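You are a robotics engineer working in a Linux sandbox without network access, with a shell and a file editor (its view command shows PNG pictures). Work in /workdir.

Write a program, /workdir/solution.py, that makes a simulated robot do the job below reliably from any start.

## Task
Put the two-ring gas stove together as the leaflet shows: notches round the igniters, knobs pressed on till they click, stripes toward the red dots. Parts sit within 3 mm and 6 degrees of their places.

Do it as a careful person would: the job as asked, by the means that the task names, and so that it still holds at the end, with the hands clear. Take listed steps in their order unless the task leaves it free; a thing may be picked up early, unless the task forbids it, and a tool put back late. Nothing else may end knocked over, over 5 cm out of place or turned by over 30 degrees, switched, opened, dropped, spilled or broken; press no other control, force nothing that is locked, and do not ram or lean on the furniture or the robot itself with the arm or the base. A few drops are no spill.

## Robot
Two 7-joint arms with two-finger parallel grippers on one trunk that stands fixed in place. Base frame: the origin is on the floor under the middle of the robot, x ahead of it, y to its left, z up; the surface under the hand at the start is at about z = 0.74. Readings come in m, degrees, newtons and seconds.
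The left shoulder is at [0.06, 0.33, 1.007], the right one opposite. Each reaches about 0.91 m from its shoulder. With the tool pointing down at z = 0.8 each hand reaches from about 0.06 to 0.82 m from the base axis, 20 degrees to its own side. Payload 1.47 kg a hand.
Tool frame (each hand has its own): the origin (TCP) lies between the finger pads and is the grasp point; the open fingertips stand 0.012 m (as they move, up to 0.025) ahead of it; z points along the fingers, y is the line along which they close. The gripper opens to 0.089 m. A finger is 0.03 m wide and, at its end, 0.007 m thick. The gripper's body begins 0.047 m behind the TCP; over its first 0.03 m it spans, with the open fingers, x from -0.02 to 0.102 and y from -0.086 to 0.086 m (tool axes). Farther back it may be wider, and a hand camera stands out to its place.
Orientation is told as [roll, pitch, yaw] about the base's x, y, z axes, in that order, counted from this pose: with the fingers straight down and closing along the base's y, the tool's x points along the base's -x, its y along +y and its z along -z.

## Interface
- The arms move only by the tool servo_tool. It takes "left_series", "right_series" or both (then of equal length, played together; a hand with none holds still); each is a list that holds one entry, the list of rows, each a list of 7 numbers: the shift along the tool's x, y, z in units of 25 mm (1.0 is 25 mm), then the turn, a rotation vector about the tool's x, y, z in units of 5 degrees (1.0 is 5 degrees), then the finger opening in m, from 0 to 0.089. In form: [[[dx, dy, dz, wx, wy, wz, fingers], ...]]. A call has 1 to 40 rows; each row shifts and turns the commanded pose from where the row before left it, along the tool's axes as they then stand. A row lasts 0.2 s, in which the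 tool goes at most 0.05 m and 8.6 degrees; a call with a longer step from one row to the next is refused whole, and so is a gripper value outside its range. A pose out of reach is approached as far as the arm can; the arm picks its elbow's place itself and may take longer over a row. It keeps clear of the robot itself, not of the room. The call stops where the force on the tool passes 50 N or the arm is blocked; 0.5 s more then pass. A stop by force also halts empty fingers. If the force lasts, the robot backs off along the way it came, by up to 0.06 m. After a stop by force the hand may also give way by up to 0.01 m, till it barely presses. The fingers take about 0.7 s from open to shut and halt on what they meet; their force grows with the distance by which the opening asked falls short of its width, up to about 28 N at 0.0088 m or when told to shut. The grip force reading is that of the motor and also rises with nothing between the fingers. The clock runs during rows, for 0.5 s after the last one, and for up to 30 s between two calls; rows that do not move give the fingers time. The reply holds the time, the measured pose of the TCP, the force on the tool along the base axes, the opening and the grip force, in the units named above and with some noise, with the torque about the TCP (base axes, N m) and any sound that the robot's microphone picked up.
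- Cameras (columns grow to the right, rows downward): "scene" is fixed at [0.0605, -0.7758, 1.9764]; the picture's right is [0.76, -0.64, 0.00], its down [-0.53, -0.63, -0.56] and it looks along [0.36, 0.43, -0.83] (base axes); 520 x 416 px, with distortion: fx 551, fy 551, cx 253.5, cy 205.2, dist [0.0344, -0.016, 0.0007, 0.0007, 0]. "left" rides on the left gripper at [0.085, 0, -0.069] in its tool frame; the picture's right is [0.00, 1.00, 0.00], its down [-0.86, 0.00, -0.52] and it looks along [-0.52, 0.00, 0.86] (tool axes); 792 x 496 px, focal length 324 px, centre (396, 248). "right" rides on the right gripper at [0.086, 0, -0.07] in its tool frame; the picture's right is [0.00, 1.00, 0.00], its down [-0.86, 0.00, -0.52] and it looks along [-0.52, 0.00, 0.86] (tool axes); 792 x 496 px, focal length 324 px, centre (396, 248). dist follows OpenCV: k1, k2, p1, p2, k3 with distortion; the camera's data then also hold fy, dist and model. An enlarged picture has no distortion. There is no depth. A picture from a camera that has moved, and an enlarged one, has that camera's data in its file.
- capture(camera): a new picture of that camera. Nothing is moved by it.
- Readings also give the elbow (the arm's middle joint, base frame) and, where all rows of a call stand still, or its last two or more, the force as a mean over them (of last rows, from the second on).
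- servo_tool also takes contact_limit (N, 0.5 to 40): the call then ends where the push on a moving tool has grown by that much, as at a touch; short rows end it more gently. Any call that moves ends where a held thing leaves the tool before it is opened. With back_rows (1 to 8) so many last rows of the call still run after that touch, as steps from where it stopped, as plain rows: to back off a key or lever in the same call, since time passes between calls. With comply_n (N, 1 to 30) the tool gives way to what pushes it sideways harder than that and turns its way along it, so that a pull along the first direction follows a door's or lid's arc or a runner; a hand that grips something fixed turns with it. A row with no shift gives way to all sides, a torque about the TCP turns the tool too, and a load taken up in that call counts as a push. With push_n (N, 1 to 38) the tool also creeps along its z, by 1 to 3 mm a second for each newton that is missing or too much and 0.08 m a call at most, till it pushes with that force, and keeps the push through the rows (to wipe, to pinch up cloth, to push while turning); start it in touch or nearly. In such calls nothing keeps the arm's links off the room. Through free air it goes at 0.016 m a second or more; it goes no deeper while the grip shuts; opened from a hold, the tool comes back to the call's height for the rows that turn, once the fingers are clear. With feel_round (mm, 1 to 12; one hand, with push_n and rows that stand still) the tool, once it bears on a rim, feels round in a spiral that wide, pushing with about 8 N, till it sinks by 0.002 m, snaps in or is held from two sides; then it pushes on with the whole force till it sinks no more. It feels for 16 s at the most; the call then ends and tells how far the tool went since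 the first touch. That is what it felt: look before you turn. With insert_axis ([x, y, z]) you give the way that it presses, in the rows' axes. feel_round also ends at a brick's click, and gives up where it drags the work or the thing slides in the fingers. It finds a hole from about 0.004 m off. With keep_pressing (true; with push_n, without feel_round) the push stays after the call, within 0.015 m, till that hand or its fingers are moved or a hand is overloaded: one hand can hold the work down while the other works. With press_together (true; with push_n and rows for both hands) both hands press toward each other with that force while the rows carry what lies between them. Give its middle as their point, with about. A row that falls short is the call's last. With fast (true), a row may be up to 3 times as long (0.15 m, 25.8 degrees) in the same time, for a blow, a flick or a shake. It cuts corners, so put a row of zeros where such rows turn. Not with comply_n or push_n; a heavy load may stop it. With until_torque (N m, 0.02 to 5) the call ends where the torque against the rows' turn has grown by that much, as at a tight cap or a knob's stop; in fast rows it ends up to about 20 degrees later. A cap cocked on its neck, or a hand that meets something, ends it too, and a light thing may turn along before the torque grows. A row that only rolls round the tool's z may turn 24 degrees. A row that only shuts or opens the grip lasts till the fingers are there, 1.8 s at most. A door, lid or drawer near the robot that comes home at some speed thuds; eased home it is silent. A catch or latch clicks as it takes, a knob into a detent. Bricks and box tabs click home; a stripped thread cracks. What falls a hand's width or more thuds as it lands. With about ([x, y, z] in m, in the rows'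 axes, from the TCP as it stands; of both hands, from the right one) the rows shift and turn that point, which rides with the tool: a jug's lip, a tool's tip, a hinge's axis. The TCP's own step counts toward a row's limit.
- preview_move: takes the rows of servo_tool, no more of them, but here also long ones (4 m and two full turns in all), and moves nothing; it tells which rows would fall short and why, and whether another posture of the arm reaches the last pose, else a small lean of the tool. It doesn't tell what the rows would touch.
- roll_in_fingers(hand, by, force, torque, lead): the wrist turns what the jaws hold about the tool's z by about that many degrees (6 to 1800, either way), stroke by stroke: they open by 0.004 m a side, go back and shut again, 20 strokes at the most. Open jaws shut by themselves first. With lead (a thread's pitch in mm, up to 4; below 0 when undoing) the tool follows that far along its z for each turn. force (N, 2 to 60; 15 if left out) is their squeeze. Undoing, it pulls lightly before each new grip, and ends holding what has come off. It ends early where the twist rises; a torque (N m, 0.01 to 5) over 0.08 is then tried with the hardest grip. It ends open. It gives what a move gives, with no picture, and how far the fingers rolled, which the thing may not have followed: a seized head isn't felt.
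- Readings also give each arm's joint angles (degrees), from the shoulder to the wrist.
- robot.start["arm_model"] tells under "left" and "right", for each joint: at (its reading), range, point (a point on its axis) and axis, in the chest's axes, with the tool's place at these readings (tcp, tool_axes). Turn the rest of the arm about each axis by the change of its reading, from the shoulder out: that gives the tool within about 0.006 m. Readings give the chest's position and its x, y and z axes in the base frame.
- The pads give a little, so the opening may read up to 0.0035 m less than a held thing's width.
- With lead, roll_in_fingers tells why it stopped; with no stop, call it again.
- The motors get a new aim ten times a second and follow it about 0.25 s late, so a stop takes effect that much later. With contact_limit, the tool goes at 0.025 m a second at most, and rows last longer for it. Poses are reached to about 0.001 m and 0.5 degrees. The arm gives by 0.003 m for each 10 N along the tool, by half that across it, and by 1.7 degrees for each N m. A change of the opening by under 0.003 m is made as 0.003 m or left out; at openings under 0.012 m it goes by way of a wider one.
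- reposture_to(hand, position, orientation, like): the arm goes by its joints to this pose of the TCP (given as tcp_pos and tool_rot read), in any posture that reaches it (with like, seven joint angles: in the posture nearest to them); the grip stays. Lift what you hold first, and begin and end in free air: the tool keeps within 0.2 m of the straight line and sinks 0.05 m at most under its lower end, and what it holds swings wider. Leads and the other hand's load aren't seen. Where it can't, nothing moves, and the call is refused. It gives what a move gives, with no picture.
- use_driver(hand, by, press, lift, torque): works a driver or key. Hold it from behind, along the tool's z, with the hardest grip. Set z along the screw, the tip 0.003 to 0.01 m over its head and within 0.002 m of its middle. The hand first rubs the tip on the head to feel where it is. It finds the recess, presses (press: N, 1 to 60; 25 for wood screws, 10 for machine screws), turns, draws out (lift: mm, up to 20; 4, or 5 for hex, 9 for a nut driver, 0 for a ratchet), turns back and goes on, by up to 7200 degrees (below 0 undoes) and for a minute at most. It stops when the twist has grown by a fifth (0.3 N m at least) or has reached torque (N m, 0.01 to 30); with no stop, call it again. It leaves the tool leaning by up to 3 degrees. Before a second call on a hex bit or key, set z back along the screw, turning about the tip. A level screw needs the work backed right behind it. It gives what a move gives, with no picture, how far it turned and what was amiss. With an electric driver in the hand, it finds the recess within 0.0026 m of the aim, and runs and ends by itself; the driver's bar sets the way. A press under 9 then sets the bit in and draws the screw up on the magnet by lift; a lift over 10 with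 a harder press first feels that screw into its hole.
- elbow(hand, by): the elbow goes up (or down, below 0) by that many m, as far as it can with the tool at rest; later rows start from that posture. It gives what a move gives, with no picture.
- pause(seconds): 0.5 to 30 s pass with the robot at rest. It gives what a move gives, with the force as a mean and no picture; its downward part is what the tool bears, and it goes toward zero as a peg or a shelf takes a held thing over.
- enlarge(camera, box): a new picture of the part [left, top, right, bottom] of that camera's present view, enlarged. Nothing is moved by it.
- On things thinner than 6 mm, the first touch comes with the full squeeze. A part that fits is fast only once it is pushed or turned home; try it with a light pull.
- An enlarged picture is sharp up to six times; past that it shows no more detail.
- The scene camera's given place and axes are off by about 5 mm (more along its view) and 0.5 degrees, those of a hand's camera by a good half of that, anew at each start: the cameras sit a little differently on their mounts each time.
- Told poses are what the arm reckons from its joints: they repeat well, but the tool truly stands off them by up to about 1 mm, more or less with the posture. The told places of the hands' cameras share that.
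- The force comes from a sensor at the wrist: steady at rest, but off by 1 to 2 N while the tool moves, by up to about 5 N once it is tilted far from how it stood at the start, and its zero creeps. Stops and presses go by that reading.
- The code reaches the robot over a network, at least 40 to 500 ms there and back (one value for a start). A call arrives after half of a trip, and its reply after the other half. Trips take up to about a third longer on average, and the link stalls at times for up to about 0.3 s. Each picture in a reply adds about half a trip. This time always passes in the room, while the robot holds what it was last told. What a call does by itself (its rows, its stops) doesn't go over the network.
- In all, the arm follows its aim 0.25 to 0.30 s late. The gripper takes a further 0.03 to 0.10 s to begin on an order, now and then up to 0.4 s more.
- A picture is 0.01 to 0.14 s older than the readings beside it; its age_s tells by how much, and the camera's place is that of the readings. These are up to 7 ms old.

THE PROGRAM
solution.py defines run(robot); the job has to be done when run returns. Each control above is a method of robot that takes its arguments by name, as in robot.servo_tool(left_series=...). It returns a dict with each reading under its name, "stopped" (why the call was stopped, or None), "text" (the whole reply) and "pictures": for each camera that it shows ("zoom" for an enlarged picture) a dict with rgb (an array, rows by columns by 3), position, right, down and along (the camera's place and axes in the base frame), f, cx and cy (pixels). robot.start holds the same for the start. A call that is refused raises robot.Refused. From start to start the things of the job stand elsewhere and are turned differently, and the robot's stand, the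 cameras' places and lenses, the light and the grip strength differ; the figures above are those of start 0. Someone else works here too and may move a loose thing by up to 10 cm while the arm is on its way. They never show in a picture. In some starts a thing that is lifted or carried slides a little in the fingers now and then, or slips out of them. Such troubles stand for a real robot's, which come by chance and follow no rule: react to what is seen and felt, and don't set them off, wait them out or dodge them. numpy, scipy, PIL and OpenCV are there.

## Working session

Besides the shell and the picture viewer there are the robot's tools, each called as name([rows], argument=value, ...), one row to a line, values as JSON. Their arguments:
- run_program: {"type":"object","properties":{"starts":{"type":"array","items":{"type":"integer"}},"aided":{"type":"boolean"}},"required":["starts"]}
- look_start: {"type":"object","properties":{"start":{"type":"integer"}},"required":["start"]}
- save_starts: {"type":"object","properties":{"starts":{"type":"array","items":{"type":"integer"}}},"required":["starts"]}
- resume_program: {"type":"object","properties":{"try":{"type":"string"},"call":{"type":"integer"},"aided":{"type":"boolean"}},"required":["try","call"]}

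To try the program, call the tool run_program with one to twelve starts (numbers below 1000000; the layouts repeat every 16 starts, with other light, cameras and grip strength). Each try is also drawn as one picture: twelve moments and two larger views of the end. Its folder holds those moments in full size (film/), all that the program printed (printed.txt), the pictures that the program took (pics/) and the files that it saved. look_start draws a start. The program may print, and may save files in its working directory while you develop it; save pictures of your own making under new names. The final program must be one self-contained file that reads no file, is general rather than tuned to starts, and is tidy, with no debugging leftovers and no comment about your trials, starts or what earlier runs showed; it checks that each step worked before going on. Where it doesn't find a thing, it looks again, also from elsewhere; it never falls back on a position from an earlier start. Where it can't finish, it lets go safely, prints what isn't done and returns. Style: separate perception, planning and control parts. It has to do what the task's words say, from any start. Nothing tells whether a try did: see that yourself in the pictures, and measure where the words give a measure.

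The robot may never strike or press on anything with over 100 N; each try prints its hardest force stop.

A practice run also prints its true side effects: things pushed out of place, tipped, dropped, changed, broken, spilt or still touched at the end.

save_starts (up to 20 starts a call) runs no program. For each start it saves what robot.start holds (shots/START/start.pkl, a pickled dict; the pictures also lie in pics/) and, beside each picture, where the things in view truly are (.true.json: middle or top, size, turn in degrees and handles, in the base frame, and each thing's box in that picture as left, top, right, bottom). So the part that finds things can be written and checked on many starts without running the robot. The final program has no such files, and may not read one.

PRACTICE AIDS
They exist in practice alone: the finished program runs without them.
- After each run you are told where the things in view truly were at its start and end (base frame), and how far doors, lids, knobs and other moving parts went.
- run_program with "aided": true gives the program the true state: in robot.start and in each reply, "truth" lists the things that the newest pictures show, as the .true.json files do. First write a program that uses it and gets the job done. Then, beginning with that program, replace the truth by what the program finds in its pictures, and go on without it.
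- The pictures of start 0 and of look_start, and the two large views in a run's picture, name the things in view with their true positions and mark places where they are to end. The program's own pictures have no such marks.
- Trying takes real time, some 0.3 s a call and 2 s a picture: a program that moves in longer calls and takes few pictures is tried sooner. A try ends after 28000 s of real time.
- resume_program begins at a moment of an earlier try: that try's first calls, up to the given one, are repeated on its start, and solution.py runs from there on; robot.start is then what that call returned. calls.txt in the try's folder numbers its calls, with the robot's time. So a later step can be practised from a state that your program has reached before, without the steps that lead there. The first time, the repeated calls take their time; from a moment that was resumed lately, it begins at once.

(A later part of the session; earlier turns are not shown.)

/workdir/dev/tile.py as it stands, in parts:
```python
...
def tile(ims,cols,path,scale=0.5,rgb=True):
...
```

run_program(starts=[21,22], aided=true)

```text
start 21: the program crashed; ended at 58 s after 34 calls; force stops 0; side effects: none; picture: runs/009_start21/film.png
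truly, at the start (base frame, m): two-ring gas stove middle [0.626, 0.1, 0.778], turned -90.0 degrees; drip dish middle [0.441, 0.503, 0.755], turned 117.0 degrees; large burner head middle [0.557, 0.355, 0.757], turned -123.0 degrees; large flame ring middle [0.638, 0.358, 0.754], turned -88.0 degrees; large burner lid middle [0.809, 0.432, 0.744], turned -90.0 degrees; round pan support middle [0.655, 0.578, 0.77], turned -39.0 degrees; drip dish middle [0.521, -0.35, 0.755], turned 179.0 degrees; small burner head middle [0.549, -0.193, 0.757], turned -107.0 degrees; small flame ring middle [0.635, -0.176, 0.754], turned 96.0 degrees; small burner lid middle [0.422, -0.216, 0.751], turned 91.0 degrees; round pan support middle [0.708, -0.342, 0.771], turned -34.0 degrees; stove knob middle [0.707, 0.33, 0.762], turned -111.0 degrees; stove knob middle [0.431, -0.144, 0.762], turned 180.0 degrees; grey drying board middle [0.594, -0.231, 0.744], turned -90.0 degrees
truly, at the end (base frame, m): two-ring gas stove middle [0.626, 0.1, 0.778], turned -90.0 degrees; drip dish middle [0.441, 0.503, 0.755], turned 117.0 degrees; large burner head middle [0.557, 0.355, 0.757], turned -123.0 degrees; large flame ring middle [0.638, 0.358, 0.754], turned -88.0 degrees; large burner lid middle [0.809, 0.432, 0.744], turned -90.0 degrees; round pan support middle [0.655, 0.578, 0.77], turned -39.0 degrees; drip dish middle [0.521, -0.35, 0.755], turned 179.0 degrees; small burner head middle [0.549, -0.193, 0.757], turned -107.0 degrees; small flame ring middle [0.635, -0.176, 0.754], turned 96.0 degrees; small burner lid middle [0.422, -0.216, 0.751], turned 91.0 degrees; round pan support middle [0.708, -0.342, 0.771], turned -34.0 degrees; stove knob middle [0.707, 0.33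, 0.762], turned -111.0 degrees; stove knob middle [0.431, -0.144, 0.762], turned 180.0 degrees; stove leaflet middle [0.908, 0.112, 0.873], turned -94.0 degrees; grey drying board middle [0.588, 0.434, 0.744], turned -88.0 degrees; grey drying board middle [0.594, -0.231, 0.744], turned -90.0 degrees
right [-22.7, -51.6, -0.1, 146.2, 5.9, 71.4, -23.8] [ 0.33 -0.42  1.06]
left [-22.4, -51.5, -0.4, 146.1, 5.7, 71.6, -23.7] [0.33 0.42 1.06]
Traceback (most recent call last):
  File "solution.py", line 450, in run
    a.move(looking_at(S[:3,3],a.mount,az+spin,pitch,dist)); out['calib'].append(shot(a))
    ~~~~~~^^^^^^^^^^^^^^^^^^^^^^^^^^^^^^^^^^^^^^^^^^^^^^^^
  File "solution.py", line 415, in move
    raise Setback(f"the {self.side} hand didn't get where it was sent ({self.stopped or 'out of reach'})")
<run_path>.Setback: the right hand didn't get where it was sent (out of reach)

start 22: the program crashed; ended at 49 s after 32 calls; force stops 0; side effects: none; picture: runs/009_start22/film.png
truly, at the start (base frame, m): two-ring gas stove middle [0.676, 0.1, 0.778], turned -90.0 degrees; drip dish middle [0.572, 0.485, 0.755], turned -90.0 degrees; large burner head middle [0.632, 0.354, 0.757], turned -125.0 degrees; large flame ring middle [0.713, 0.353, 0.754], turned -90.0 degrees; large burner lid middle [0.456, 0.207, 0.744], turned -142.0 degrees; round pan support middle [0.729, 0.518, 0.772], turned 3.0 degrees; drip dish middle [0.589, -0.351, 0.755], turned -42.0 degrees; small burner head middle [0.637, -0.199, 0.757], turned -169.0 degrees; small flame ring middle [0.716, -0.159, 0.754], turned -90.0 degrees; small burner lid middle [0.794, -0.158, 0.753], turned -90.0 degrees; round pan support middle [0.82, -0.328, 0.77], turned 77.0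 degrees; stove knob middle [0.487, 0.381, 0.758], turned 37.0 degrees; stove knob middle [0.476, -0.035, 0.753], turned 43.0 degrees; grey drying board middle [0.669, -0.237, 0.744], turned -90.0 degrees
truly, at the end (base frame, m): two-ring gas stove middle [0.676, 0.1, 0.778], turned -90.0 degrees; drip dish middle [0.572, 0.485, 0.755], turned -90.0 degrees; large burner head middle [0.632, 0.354, 0.757], turned -125.0 degrees; large flame ring middle [0.713, 0.353, 0.754], turned -90.0 degrees; large burner lid middle [0.456, 0.207, 0.744], turned -142.0 degrees; round pan support middle [0.729, 0.518, 0.772], turned 3.0 degrees; drip dish middle [0.589, -0.351, 0.755], turned -42.0 degrees; small burner head middle [0.637, -0.199, 0.757], turned -169.0 degrees; small flame ring middle [0.716, -0.159, 0.754], turned -90.0 degrees; small burner lid middle [0.794, -0.158, 0.753], turned -90.0 degrees; round pan support middle [0.82, -0.328, 0.77], turned 77.0 degrees; stove knob middle [0.487, 0.381, 0.758], turned 37.0 degrees; stove knob middle [0.476, -0.035, 0.753], turned 43.0 degrees; grey drying board middle [0.669, -0.237, 0.744], turned -90.0 degrees; grey drying board middle [0.667, 0.432, 0.744], turned -90.0 degrees; stove leaflet middle [1.022, 0.141, 0.873], turned -84.0 degrees
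right [-22.7, -51.4, -0.2, 146.0, 6.0, 71.7, -24.0] [ 0.33 -0.42  1.06]
left [-22.7, -51.6, 0.0, 146.1, 5.9, 71.7, -23.7] [0.33 0.42 1.06]
Traceback (most recent call last):
  File "solution.py", line 450, in run
    a.move(looking_at(S[:3,3],a.mount,az+spin,pitch,dist)); out['calib'].append(shot(a))
    ~~~~~~^^^^^^^^^^^^^^^^^^^^^^^^^^^^^^^^^^^^^^^^^^^^^^^^
  File "solution.py", line 415, in move
    raise Setback(f"the {self.side} hand didn't get where it was sent ({self.stopped or 'out of reach'})")
<run_path>.Setback: the right hand didn't get where it was sent (out of reach)
```

```bash
cd /workdir; ls -la --time-style=full-iso runs/*start2[12]/calls.txt runs/*start2[12]/solution.py
```

```text
-rw-r--r-- 1 agent agent   660 1970-01-01 00:00:00.000000000 +0000 runs/009_start21/calls.txt
-rw-r--r-- 1 agent agent 22271 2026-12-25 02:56:09.882909404 +0000 runs/009_start21/solution.py
-rw-r--r-- 1 agent agent   621 1970-01-01 00:00:00.000000000 +0000 runs/009_start22/calls.txt
-rw-r--r-- 1 agent agent 22271 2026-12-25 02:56:09.644480128 +0000 runs/009_start22/solution.py
```

```bash
cd /workdir && cat dev/build.sh && cat src/a_geometry.py src/b_shapes.py
```

```text
#!/bin/bash
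cd /workdir; cat src/[a-f]_*.py > dev/lib.py; cat dev/lib.py $1 > solution.py; python3 -m py_compile solution.py && echo built
"""Put a two-ring gas stove together, in the order of its leaflet.

Parts of this file: geometry, shapes of the things, perception, planning, control, and the job.
Poses are 4x4 matrices in the base frame; lengths are in m and angles in degrees, except in the
tables of shapes, which are in mm.
"""
import itertools
import math
from dataclasses import dataclass, field
from functools import cached_property

import cv2
import numpy as np
from scipy.optimize import least_squares
from scipy.spatial.transform import Rotation

MM = 0.001


class Setback(Exception):
    """A step didn't work; it can be tried again after a new look."""


# ======================================================================================
# Geometry
# ======================================================================================

def frame(position=(0, 0, 0), rotation=np.eye(3)):
    pose = np.eye(4)
    pose[:3, :3], pose[:3, 3] = rotation, position
    return pose


def turn(axis, degrees):
    return frame(rotation=Rotation.from_euler(axis, degrees, degrees=True).as_matrix())


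def inverse(pose):
    return frame(-pose[:3, :3].T @ pose[:3, 3], pose[:3, :3].T)


def carried(pose, points):
    return np.asarray(points) @ pose[:3, :3].T + pose[:3, 3]


def moved(pose, by):
    return frame(by) @ pose


def raised(pose, by):
    return moved(pose, (0, 0, by))


def level(position, yaw=0.0):
    return frame(position) @ turn("z", yaw)


def yaw_of(pose):
    return math.degrees(math.atan2(pose[1, 0] - pose[0, 1], pose[0, 0] + pose[1, 1]))


def tilt_of(pose):
    return math.degrees(math.acos(min(1.0, pose[2, 2])))


def bearing(vector):
    return math.degrees(math.atan2(vector[1], vector[0]))


def wrapped(degrees, period=360.0):
    return (degrees + period / 2) % period - period / 2


def apart(a, b):
    """Distance between two poses, seen from above."""
    return float(np.linalg.norm(a[:2, 3] - b[:2, 3]))


def rotation_between(a, b):
    """Rotation vector, in degrees and in a's axes, that turns pose a into pose b."""
    return Rotation.from_matrix(a[:3, :3].T @ b[:3, :3]).as_rotvec(degrees=True)


FINGERS_DOWN = frame(rotation=np.diag([-1.0, 1.0, -1.0]))


def tool_pose(position, yaw, pitch=0.0):
    """The tool pointing down, then pitched about its closing line (camera side up) and yawed."""
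    return level(position, yaw) @ turn("y", pitch) @ FINGERS_DOWN


# ======================================================================================
# Shapes: edges to look for, and solids that hide things and must not be hit
# ======================================================================================

class Shape:
    """circles: (r, z[, x, y]); lines: (from, to); tubes: (inner r, outer r, z0, z1[, x, y]);
    boxes: (low corner, high corner). All in mm. Lines are the marks that show the yaw."""

    def __init__(self, circles=(), lines=(), tubes=(), boxes=(), spacing=2.5, line_spacing=2.5):
        points, tangents = [np.zeros((0, 3))], [np.zeros((0, 3))]
        for radius, z, x, y in ((*circle, 0, 0)[:4] for circle in circles):
            angles = np.linspace(0, 2 * np.pi, max(16, int(2 * np.pi * radius / spacing)), endpoint=False)
            cos, sin, zero = np.cos(angles), np.sin(angles), np.zeros_like(angles)
            points.append(np.c_[x + radius * cos, y + radius * sin, z + zero])
            tangents.append(np.c_[-sin, cos, zero])
        round_count = sum(map(len, points))
        for start, end in np.array(lines, float).reshape(-1, 2, 3):
            length = np.linalg.norm(end - start)
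            count = max(2, int(length / line_spacing))
            points.append(start + np.outer((np.arange(count) + 0.5) / count, end - start))
            tangents.append(np.tile((end - start) / length, (count, 1)))
        self.points, self.tangents = np.vstack(points) * MM, np.vstack(tangents)
        self.is_mark = np.arange(len(self.points)) >= round_count
        self.tubes = np.array([(*tube, 0, 0)[:6] for tube in tubes], float).reshape(-1, 6) * MM
        self.boxes = np.array(boxes, float).reshape(-1, 2, 3) * MM

    @cached_property
    def middle(self):
        return (self.points.min(0) + self.points.max(0)) / 2

    @cached_property
    def radius(self):
        return float(np.linalg.norm(self.points - self.middle, axis=1).max())

    def distance(self, points):
        """Distance from points, in the shape's frame, to the nearest solid; below 0 inside."""
        nearest = np.full(points.shape[:-1], np.inf)
        gaps = [np.maximum(low - points, points - high) for low, high in self.boxes]
        for inner, outer, z0, z1, x, y in self.tubes:
            r, z = np.hypot(points[..., 0] - x, points[..., 1] - y), points[..., 2]
            radial = np.maximum(r - outer, inner - r) if inner else r - outer
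            gaps.append(np.stack([radial, np.maximum(z0 - z, z - z1)], -1))
        for gap in gaps:
            outside = np.linalg.norm(np.maximum(gap, 0), axis=-1)
            nearest = np.minimum(nearest, outside + np.minimum(gap.max(-1), 0))
        return nearest

    def hides(self, points, eye, skin):
        """Which points the solids, grown by skin, hide from the eye (all in the shape's frame)."""
        rays = eye - points
        rays[np.abs(rays) < 1e-9] = 1e-9
        first = 1.2 * MM / np.linalg.norm(rays, axis=1)
        hidden = np.zeros(len(points), bool)
        for low, high in self.boxes:
            a, b = (low - skin - points) / rays, (high + skin - points) / rays
            hidden |= np.maximum(np.minimum(a, b).max(1), first) < np.minimum(np.maximum(a, b).min(1), 1)
        for inner, outer, z0, z1, x, y in self.tubes:
            a, b = (z0 - skin - points[:, 2]) / rays[:, 2], (z1 + skin - points[:, 2]) / rays[:, 2]
            enter, leave = np.maximum(np.minimum(a, b), first), np.minimum(np.maximum(a, b), 1)
            start, way = points[:, :2] - (x, y), rays[:, :2]
            closest = np.clip(-(start * way).sum(1) / (way * way).sum(1), enter, leave)
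            radii = np.array([np.linalg.norm(start + way * t[:, None], axis=1) for t in (enter, leave, closest)])
            hidden |= (enter < leave) & (radii.min(0) < outer + skin) & (radii.max(0) > inner - skin)
        return hidden


def outline(x0, x1, y0, y1, z):
    corners = [(x0, y0, z), (x1, y0, z), (x1, y1, z), (x0, y1, z)]
    return list(zip(corners, corners[1:] + corners[:1]))


def quartered(pairs):
    """Pairs of points, repeated in the four quarter turns about z."""
    turns = [turn("z", 90 * i)[:3, :3] for i in range(4)]
    return [np.array(pair) @ rotation.T for pair in pairs for rotation in turns]


def dish_shape():
    return Shape(circles=[(57.8, 12.7), (55.6, 12.7), (31.8, 1.6), (53.0, 1.2)], spacing=4,
                 tubes=[(55.6, 57.8, 3, 12.7), (31.8, 55.6, 0, 1.4)])


def head_shape(radius, spigot, bore, notch):
    rim = radius - 0.7
    shape = Shape(circles=[(radius, 0.4), (radius - 0.2, 11.9), (spigot, 12), (spigot - 0.2, 16.8), (bore, 17)],
                  lines=[((notch, -3.5, 12), (notch, 3.5, 12))]
                  + [((notch, y, 12), (rim, y, 12)) for y in (-3.5, 3.5)], line_spacing=0.5,
                  tubes=[(bore, radius, 0, 12), (bore, spigot, 12, 17)])
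    keep = shape.is_mark | (shape.points[:, 0] < notch * MM) | (np.abs(shape.points[:, 1]) > 4 * MM)
    shape.points, shape.tangents, shape.is_mark = shape.points[keep], shape.tangents[keep], shape.is_mark[keep]
    return shape


def ring_shape(radius, bore):
    return Shape(circles=[(radius, 11), (radius, 0), (bore + 1, 11), (bore, 10), (bore, 1)], spacing=2,
                 tubes=[(bore, radius, 0, 11)])


def lid_shape(radius):
    shape = Shape(circles=[(radius, 0), (radius - 0.1, 6.6)], spacing=1.5, tubes=[(0, radius, 0, 6.6)])
    return shape


def support_shape():
    arm = [((32, y, z), (66, y, z)) for y in (-1.9, 1.9) for z in (38, 46)]
    post = [((x, y, 9), (x, y, top)) for y in (-1.9, 1.9) for x, top in ((60, 38), (66, 46))]
    prongs = quartered([((32, -1.9, 38), (66, 1.9, 46)), ((60, -1.9, 8), (66, 1.9, 38))])
    return Shape(circles=[(63.6, 0), (63.6, 8), (59.8, 8), (59.8, 0)], lines=quartered(arm + post), spacing=5,
                 line_spacing=4, tubes=[(59.8, 63.6, 0, 8)], boxes=[(p.min(0), p.max(0)) for p in prongs])


def knob_shape():
    foot = [((-14, y, 13), (14, y, 13)) for y in (-5.5, 5.5)]
    return Shape(circles=[(17, 0), (16.9, 12.8)], spacing=1.5, line_spacing=1.5,
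                 lines=outline(2, 15, -1.5, 1.5, 26) + outline(-15.7, 15.7, -5.2, 5.2, 25.3) + foot,
                 tubes=[(0, 17, 0, 13)], boxes=[((-15.7, -5.2, 13), (15.7, 5.2, 25.3))])


def seat_shape(spigot, igniter):
    """A burner's seat on the stove; the igniter stands on its -x side."""
    return Shape(circles=[(30.9, 0), (30.9, 2), (29.3, 3.5), (spigot, 3.5), (spigot, 12), (spigot - 0.6, 12.5),
                          (spigot - 4, 12.2), (2.2, 18, -igniter, 0)],
                 tubes=[(0, 30.9, 0, 2), (0, 29.3, 2, 3.5), (spigot - 4, spigot, 3.5, 12.2),
                        (0, 2.2, 3.5, 18.5, -igniter, 0)])


# The stove's frame: on its top, midway between the red dots; x to the back, y to the large burner.
BURNER_Y = {"large": 93.0, "small": -93.0}
SEAT_X, STEM_X = 96.5, -25.2
STOVE_HEIGHT = 56.5
STOVE = Shape(circles=[(r, z, x, y) for y in BURNER_Y.values()
                       for r, z, x in ((30.9, 2, SEAT_X), (9, 2, STEM_X), (4, 0, 0))],
              lines=outline(-55, 201, -188, 188, -1), line_spacing=12,
              boxes=[((-57, -190, -STOVE_HEIGHT), (203, 190, 0)), ((203, -140, -45), (218, -110, -15))])
SEATS = {"large": seat_shape(12, 26.7), "small": seat_shape(8, 21.2)}
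STEM = Shape(circles=[(9, 0), (9, 2), (3, 2), (3, 13.2), (2.1, 14.4), (4, 0, -STEM_X, 0)], spacing=1,
             tubes=[(0, 9, 0, 2), (0, 3, 2, 13.4)])
BOARD_HEIGHT = 8.8
BOARD = Shape(lines=outline(-165, 165, -122.5, 122.5, BOARD_HEIGHT - 1), line_spacing=10,
              boxes=[((-166, -124, 0), (166, 124, BOARD_HEIGHT))])


@dataclass(eq=False)
class Body:
    """A shape at a pose."""
    shape: Shape
    pose: np.ndarray


# The hand, in its tool frame.
OPEN = 0.089


def finger_tip(width):
    """How far the fingertips stand ahead of the TCP; the fingers swing on 55 mm links."""
    return math.sqrt(0.055 ** 2 - (width / 2 - 0.009) ** 2) - 0.030


def hand_shape(width):
    gap, tip = width / 2 / MM, finger_tip(width) / MM
    finger = [((-15, gap, tip - 45), (15, gap + 7, tip)), ((-9, gap + 7, tip - 50), (9, gap + 14, tip - 8)),
              ((-18, gap, -47), (18, gap + 36, tip - 42))]
    mirrored = [((low[0], -high[1], low[2]), (high[0], -low[1], high[2])) for low, high in finger]
    return Shape(boxes=finger + mirrored)
```

```bash
cd /workdir && cat src/c_perception.py src/d_planning.py src/e_control.py dev/tail_collect.py; ls runs dev
```

```text
class View:
    def __init__(self, picture, pose, blockers=()):
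        self.picture, self.pose, self.blockers = picture, pose, list(blockers)
        self.rgb, self.f = picture["rgb"], picture["f"]
        self.centre = np.array([picture["cx"], picture["cy"]]) - 0.5
        self.size = np.array(self.rgb.shape[1::-1], float)
    def placed(self, pose):
        return View(self.picture, pose, self.blockers)
    def project(self, points):
        local = (points - self.pose[:3, 3]) @ self.pose[:3, :3]
        depth = np.maximum(local[..., 2], 1e-3)
        return self.centre + self.f * local[..., :2] / depth[..., None], depth
# ======================================================================================
# Planning
# ======================================================================================

class ArmBuild:
    """What an arm can reach, from its joint model. Spin is the tool's yaw against the arm's own
    direction: 180 with the last joint mid-range (camera on the far side), 0 and 360 at its ends."""

    def __init__(self, start, side):
        model = start["arm_model"][side]
        points, axes = np.array(model["point"]), np.array(model["axis"])
        tool_z = np.array(model["tool_axes"])[2]
        self.outward = 1 if side == "left" else -1
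        self.shoulder = points[1] + start["chest position"]
        self.stretch = np.linalg.norm(points[3] - points[1]) + np.linalg.norm(points[5] - points[3]) - 8 * MM
        to_tcp = np.array(model["tcp"]) - points[5]
        self.hand_length = float(to_tcp @ tool_z)
        self.wrist_offset = float(np.linalg.norm(to_tcp - self.hand_length * tool_z))
        self.first_sign, self.last_sign = np.sign(axes[0, 2]), -np.sign(axes[6] @ tool_z)

    def _to_wrist(self, pose):
        return pose[:3, 3] - self.hand_length * pose[:3, 2] - self.shoulder

    def reserve(self, pose):
        """How much farther the arm could stretch at this tool pose."""
        wrist = self._to_wrist(pose)
        along = wrist @ pose[:3, 2]
        across = math.sqrt(max(wrist @ wrist - along ** 2, 0)) - self.wrist_offset
        return self.stretch - math.hypot(along, across)

    def spin(self, pose):
        return (yaw_of(pose @ FINGERS_DOWN) - bearing(self._to_wrist(pose))) % 360

    def spin_of_joints(self, joints):
        return 180 + self.last_sign * joints[6]

    def bearing_of(self, point):
        return bearing(np.asarray(point) - self.shoulder)

    def plain_joints(self, pose):
        return [float(self.first_sign * bearing(self._to_wrist(pose))), -10.0, 0.0, 125.0, 0.0, 55.0,
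                float(self.last_sign * (self.spin(pose) - 180))]

    def between(self, start, goal, spin, step, step_turn):
        """Poses on the straight way to the goal, turning the way round that the last joint allows."""
        yaws = [yaw_of(pose @ FINGERS_DOWN) for pose in (start, goal)]
        leans = [Rotation.from_matrix((pose @ FINGERS_DOWN @ turn("z", -yaw))[:3, :3]).as_rotvec(degrees=True)
                 for pose, yaw in zip((start, goal), yaws)]
        swing = wrapped(bearing(self._to_wrist(goal)) - bearing(self._to_wrist(start)))
        rough = self.spin(goal) - spin + swing
        yaw_change = rough + wrapped(yaws[1] - yaws[0] - rough)
        way, lean_change = goal[:3, 3] - start[:3, 3], leans[1] - leans[0]
        angle = math.hypot(yaw_change, np.linalg.norm(lean_change)) * 1.02
        angle += min(abs(yaw_change), np.linalg.norm(lean_change)) / 4
        count = max(1, math.ceil(max(np.linalg.norm(way) / step, angle / step_turn)))
        return [frame(start[:3, 3] + way * t, Rotation.from_rotvec(leans[0] + lean_change * t, degrees=True).as_matrix())
                @ turn("z", yaws[0] + yaw_change * t) @ FINGERS_DOWN for t in np.arange(1, count + 1) / count]


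def looking_at(point, mount, yaw, pitch, distance, above=12.0):
    """Tool pose whose camera sees the point that many degrees above its axis, clear of the fingers."""
    camera = tool_pose((0, 0, 0), yaw, pitch) @ mount @ turn("x", above)
    return tool_pose(point - carried(camera, (0, 0, distance)), yaw, pitch)


# ======================================================================================
# Control
# ======================================================================================

class Arm:
    """One arm with its gripper and camera. It keeps the measured pose and the commanded one (aim)."""

    ROW_SHIFT, ROW_TURN, ROWS_A_CALL = 0.025, 5.0, 40

    def __init__(self, robot, side):
        self.robot, self.side = robot, side
        self.build = ArmBuild(robot.start, side)
        self._read(robot.start)
        self.aim, self.opening = self.pose.copy(), OPEN
        picture = robot.start["pictures"][side]
        axes = Rotation.from_matrix(np.column_stack([picture[name] for name in ("right", "down", "along")]))
        self.mount = inverse(self.pose) @ frame(picture["position"], axes.as_matrix())
        self.lens = View(picture, self.mount)

    def _read(self, reply):
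        side = self.side
        self.pose = frame(reply[f"{side}_tcp_pos"]) @ turn("xyz", reply[f"{side}_tool_rot"]) @ FINGERS_DOWN
        self.width, self.joints = reply[f"{side}_grip_width"], reply[f"{side}_joint angles"]
        self.stopped, self.text = reply["stopped"], reply["text"]

    # ---- pictures

    def capture(self):
        picture = self.robot.capture(camera=self.side)["pictures"][self.side]
        return View(picture, self.pose @ self.mount, [Body(hand_shape(self.width), self.pose)])

    def enlarge(self, body, margin):
        """A picture that the body fills, with a margin round it."""
        points = carried(inverse(self.pose) @ body.pose, body.shape.points)
        pixels, depth = self.lens.placed(self.mount).project(points)
        size = self.lens.size
        low, high = pixels.min(0), pixels.max(0)
        half = size / 2 * np.clip(((high - low + 2 * margin * self.lens.f / depth.min()) / size).max(), 1 / 6, 1)
        middle = np.clip((low + high) / 2, half, size - half)
        box = [int(round(value)) for value in (*(middle - half), *(middle + half))]
        picture = self.robot.enlarge(camera=self.side, box=box)["pictures"]["zoom"]
        return View(picture, self.pose @ self.mount, [Body(hand_shape(self.width), self.pose)])

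    # ---- moves

    def _rows(self, goals, step, step_turn):
        rows, here, spin = [], self.aim, self.build.spin_of_joints(self.joints)
        for goal in goals:
            for pose in self.build.between(here, goal, spin, step, step_turn):
                shift = (inverse(here) @ pose)[:3, 3] / self.ROW_SHIFT
                rows.append([*map(float, shift), *map(float, rotation_between(here, pose) / self.ROW_TURN),
                             float(self.opening)])
                here = pose
            spin = self.build.spin(goal)
        return rows

    def _still(self, count):
        return [[0, 0, 0, 0, 0, 0, float(self.opening)]] * count

    def _play(self, rows, goal, **options):
        for first in range(0, len(rows), self.ROWS_A_CALL):
            series = {f"{self.side}_series": [rows[first:first + self.ROWS_A_CALL]]}
            self._read(self.robot.servo_tool(**series, **options))
            if self.stopped:
                break
        miss = np.linalg.norm(self.pose[:3, 3] - goal[:3, 3]), np.linalg.norm(rotation_between(goal, self.pose))
        arrived = not self.stopped and miss[0] < 5 * MM and miss[1] < 2
        self.aim = goal if arrived else self.pose.copy()
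        return arrived

    def _trust_readings(self, share):
        """Draw the reckoned aim toward the measured pose, so that errors don't add up."""
        rotation = Rotation.from_rotvec(rotation_between(self.aim, self.pose) * share / 2, degrees=True)
        position = self.aim[:3, 3] + share * (self.pose[:3, 3] - self.aim[:3, 3])
        self.aim = frame(position, self.aim[:3, :3] @ rotation.as_matrix())

    def move(self, *goals, opening=None, step=0.048, step_turn=8.3):
        """Go through the poses in straight lines, in free air."""
        self.opening = self.opening if opening is None else opening
        if not self._play(self._rows(goals, step, step_turn) + self._still(1), goals[-1]):
            raise Setback(f"the {self.side} hand didn't get where it was sent ({self.stopped or 'out of reach'})")
        self._trust_readings(0.7)

    def reposture(self, pose):
        """Go to a pose high in the air by the joints, into the plain posture with the elbow up."""
        orientation = Rotation.from_matrix((pose @ FINGERS_DOWN)[:3, :3]).as_euler("xyz", degrees=True)
        self._read(self.robot.reposture_to(hand=self.side, position=pose[:3, 3].tolist(),
                                           orientation=orientation.tolist(), like=self.build.plain_joints(pose)))
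        self.aim = self.pose.copy()


import pickle, random
def run(robot):
    arms=[Arm(robot,s) for s in ('left','right')]
    truth={}
    def note(rep):
        for t in rep.get('truth',[]): truth[(t['name'],round(t['centre'][0],2),round(t['centre'][1],2))]=t
    note(robot.start)
    cap=robot.capture
    out=dict(survey=[],calib=[],close=[],mount={a.side:a.mount for a in arms},start_truth=list(truth.values()))
    def pack(a,v): return dict(side=a.side,picture=v.picture,tool=a.pose.copy(),width=a.width,joints=a.joints)
    def shot(a):
        rep=robot.capture(camera=a.side); note(rep)
        return dict(side=a.side,picture=rep['pictures'][a.side],tool=a.pose.copy(),width=a.width,joints=a.joints,truth=rep['truth'])
    def home(a): return tool_pose((0.33,0.42*a.build.outward,1.06),180,15)
    for a in arms[::-1]:
        a.reposture(home(a)); print(a.side,a.joints,np.round(a.pose[:3,3],3))
    st=[t for t in truth.values() if t['name'].startswith('two')][0]
    S=level([*st['centre'][:2],0.7965],st['yaw']+90)@frame((-0.0795,0,0))
    for a in arms:
        o=a.build.outward
        for x,y in ((0.36,0.42),(0.62,0.42),(0.50,0.08)):
            a.move(looking_at(np.array([x+.09,y*o,0.745]),a.mount,180,31,0.42)); out['survey'].append(shot(a))
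        az=a.build.bearing_of(S[:3,3])
        for spin,pitch,dist in ((180,25,.2),(100,20,.24),(100,-12,.24),(180,-12,.2),(260,-12,.24),(260,20,.24)):
            a.move(looking_at(S[:3,3],a.mount,az+spin,pitch,dist)); out['calib'].append(shot(a))
        a.move(home(a))
    parts=[t for t in truth.values() if t['name'].split()[-1] in ('dish','head','ring','lid','support','knob')]
    rnd=random.Random(int(robot.start['left_tcp_pos'][0]*1e4))
    pick=[t for t in parts if t['tilt']>2]; pick=sorted(pick,key=lambda t:t['size'][0])[:3]
    pick+=rnd.sample([t for t in parts if t['tilt']<=2],5-len(pick))
    for t in sorted(pick,key=lambda t:t['centre'][1]):
        c=np.array(t['centre']); a=arms[0 if c[1]>S[1,3] else 1]; az=a.build.bearing_of(c); r=t['size'][0]/2/MM
        b=Body(Shape(circles=[(r,-t['size'][2]/2/MM),(r,t['size'][2]/2/MM)]),frame(c))
        try:
            a.move(looking_at(c,a.mount,az+180,20,0.24),opening=OPEN); e=dict(t=t,wide=shot(a),A=pack(a,a.enlarge(b,0.012)))
            for pitch in (0,10,20,30,38):
                p=tool_pose(c+[0,0,.075+t['size'][2]/2],az+180+rnd.uniform(-60,60)*(pitch==0),pitch)
                if a.build.reserve(p)>0.012: break
            a.move(p); e['B']=pack(a,a.enlarge(b,0.012)); out['close'].append(e)
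            a.move(moved(a.aim,(-.03,0,.06)))
        except Setback as ex: print('setback',ex,t)
    out['truth']=list(truth.values())
    pickle.dump(out,open('collect.pkl','wb'))
dev:
ba.py
ba2.py
build.sh
common.py
dims.py
lib.py
rect.py
rz.py
tail_collect.py
tile.py

runs:
002_start4
003_start0
004_start0
005_start0
006_start17
007_start10
008_start10
009_start21
009_start22
```

View /workdir/start0/pics/000_scene.png

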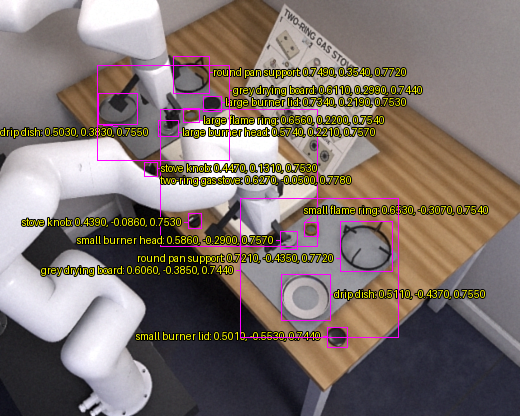

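```bash
cd /workdir && ls runs/009_start21 runs/009_start21/pics | head -60; cat runs/009_start21/printed.txt | tail -20; python3 - <<'E'
import pickle,json
s=pickle.load(open('shots/0/start.pkl','rb'))
print(s.keys())
import glob
t=json.load(open(glob.glob('shots/0/pics/*scene.true.json')[0]))
print(json.dumps(t)[:3500])
E
```

```text
runs/009_start21:
calls.txt
film
film.png
pics
printed.txt
solution.py

runs/009_start21/pics:
000_left.json
000_left.png
000_right.json
000_right.png
000_scene.json
000_scene.png
005_left.json
005_left.png
007_left.json
007_left.png
010_left.json
010_left.png
012_left.json
012_left.png
015_left.json
015_left.png
017_left.json
017_left.png
020_left.json
020_left.png
022_left.json
022_left.png
025_left.json
025_left.png
029_right.json
029_right.png
031_right.json
031_right.png
034_right.json
034_right.png
036_right.json
036_right.png
039_right.json
039_right.png
041_right.json
041_right.png
right [-22.7, -51.6, -0.1, 146.2, 5.9, 71.4, -23.8] [ 0.33 -0.42  1.06]
left [-22.4, -51.5, -0.4, 146.1, 5.7, 71.6, -23.7] [0.33 0.42 1.06]
Traceback (most recent call last):
  File "solution.py", line 450, in run
    a.move(looking_at(S[:3,3],a.mount,az+spin,pitch,dist)); out['calib'].append(shot(a))
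    ~~~~~~^^^^^^^^^^^^^^^^^^^^^^^^^^^^^^^^^^^^^^^^^^^^^^^^
  File "solution.py", line 415, in move
    raise Setback(f"the {self.side} hand didn't get where it was sent ({self.stopped or 'out of reach'})")
<run_path>.Setback: the right hand didn't get where it was sent (out of reach)
dict_keys(['stopped', 'text', 'time', 'left_tcp_pos', 'left_tool_rot', 'left_ft_force', 'left_moment', 'left_grip_width', 'left_grasp_force', 'left_joint angles', 'left_elbow', 'right_tcp_pos', 'right_tool_rot', 'right_ft_force', 'right_moment', 'right_grip_width', 'right_grasp_force', 'right_joint angles', 'right_elbow', 'chest position', 'chest axes', 'pictures', 'arm_model'])
{"time_s": 0.0, "things": [{"name": "two-ring gas stove", "centre": [0.627, -0.05, 0.778], "size": [0.38, 0.273, 0.076], "yaw": -90.0, "tilt": 0, "foot_top_z": [0.74, 0.815], "box": [160, 109, 317, 246]}, {"name": "drip dish", "centre": [0.503, 0.383, 0.755], "size": [0.116, 0.116, 0.013], "yaw": -101.0, "tilt": 0, "foot_top_z": [0.749, 0.762], "box": [98, 93, 137, 124]}, {"name": "large burner head", "centre": [0.574, 0.221, 0.757], "size": [0.057, 0.058, 0.017], "yaw": -126.0, "tilt": 0, "foot_top_z": [0.749, 0.766], "box": [158, 120, 178, 136]}, {"name": "large flame ring", "centre": [0.656, 0.22, 0.754], "size": [0.047, 0.047, 0.011], "yaw": -91.0, "tilt": 0, "foot_top_z": [0.749, 0.76], "box": [183, 108, 199, 122]}, {"name": "large burner lid", "centre": [0.734, 0.219, 0.753], "size": [0.055, 0.055, 0.009], "yaw": -91.0, "tilt": 0, "foot_top_z": [0.749, 0.758], "box": [203, 96, 221, 111]}, {"name": "round pan support", "centre": [0.749, 0.354, 0.772], "size": [0.128, 0.128, 0.046], "yaw": -36.0, "tilt": 0, "foot_top_z": [0.749, 0.795], "box": [173, 56, 209, 93]}, {"name": "drip dish", "centre": [0.511, -0.437, 0.755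], "size": [0.116, 0.116, 0.013], "yaw": -90.0, "tilt": 0, "foot_top_z": [0.749, 0.762], "box": [281, 274, 330, 320]}, {"name": "small burner head", "centre": [0.586, -0.29, 0.757], "size": [0.047, 0.047, 0.017], "yaw": -64.0, "tilt": 0, "foot_top_z": [0.749, 0.766], "box": [280, 231, 297, 249]}, {"name": "small flame ring", "centre": [0.653, -0.307, 0.754], "size": [0.036, 0.036, 0.011], "yaw": -90.0, "tilt": 0, "foot_top_z": [0.749, 0.76], "box": [304, 222, 318, 236]}, {"name": "small burner lid", "centre": [0.501, -0.553, 0.744], "size": [0.044, 0.044, 0.009], "yaw": 20.0, "tilt": 0, "foot_top_z": [0.74, 0.749], "box": [327, 327, 347, 347]}, {"name": "round pan support", "centre": [0.721, -0.435, 0.772], "size": [0.128, 0.128, 0.046], "yaw": 146.0, "tilt": 0, "foot_top_z": [0.749, 0.795], "box": [340, 221, 392, 271]}, {"name": "stove knob", "centre": [0.447, 0.131, 0.753], "size": [0.034, 0.034, 0.026], "yaw": -57.0, "tilt": 0, "foot_top_z": [0.74, 0.766], "box": [144, 162, 157, 176]}, {"name": "stove knob", "centre": [0.439, -0.086, 0.753], "size": [0.034, 0.034, 0.026], "yaw": 93.0, "tilt": 0, "foot_top_z": [0.74, 0.766], "box": [188, 213, 201, 228]}, {"name": "grey drying board", "centre": [0.606, -0.385, 0.744], "size": [0.245, 0.33, 0.009], "yaw": -90.0, "tilt": 0, "foot_top_z": [0.74, 0.749], "box": [240, 198, 398, 337]}, {"name": "grey drying board", "centre": [0.611, 0.299, 0.744], "size": [0.245, 0.33, 0.009], "yaw": -91.0, "tilt": 0, "foot_top_z": [0.74, 0.749], "box": [97, 65, 229, 160]}]}
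```

```bash
cd /workdir && cat dev/tile.py; python3 - <<'E'
import sys; sys.path.insert(0,'dev')
from tile import tile
import cv2,glob
fs=sorted(glob.glob('runs/009_start21/pics/0[0-9][0-9]_*t.png'))
fs=[f for f in fs if '000' not in f.split('/')[-1]][:12]
ims=[cv2.imread(f)[:,:,::-1] for f in fs]
tile(ims,3,'/tmp/t.png',0.75)
E
```

```text
import numpy as np, cv2
def tile(ims,cols,path,scale=0.5,rgb=True):
    ims=[cv2.resize(np.ascontiguousarray(i),None,fx=scale,fy=scale,interpolation=cv2.INTER_AREA) for i in ims]
    h=max(i.shape[0] for i in ims);w=max(i.shape[1] for i in ims)
    rows=(len(ims)+cols-1)//cols
    g=np.zeros((rows*h,cols*w,3),np.uint8)
    for k,i in enumerate(ims):
        if i.ndim==2: i=np.dstack([i]*3)
        g[k//cols*h:k//cols*h+i.shape[0],k%cols*w:k%cols*w+i.shape[1]]=i
    cv2.imwrite(path,g[...,::-1] if rgb else g)
```

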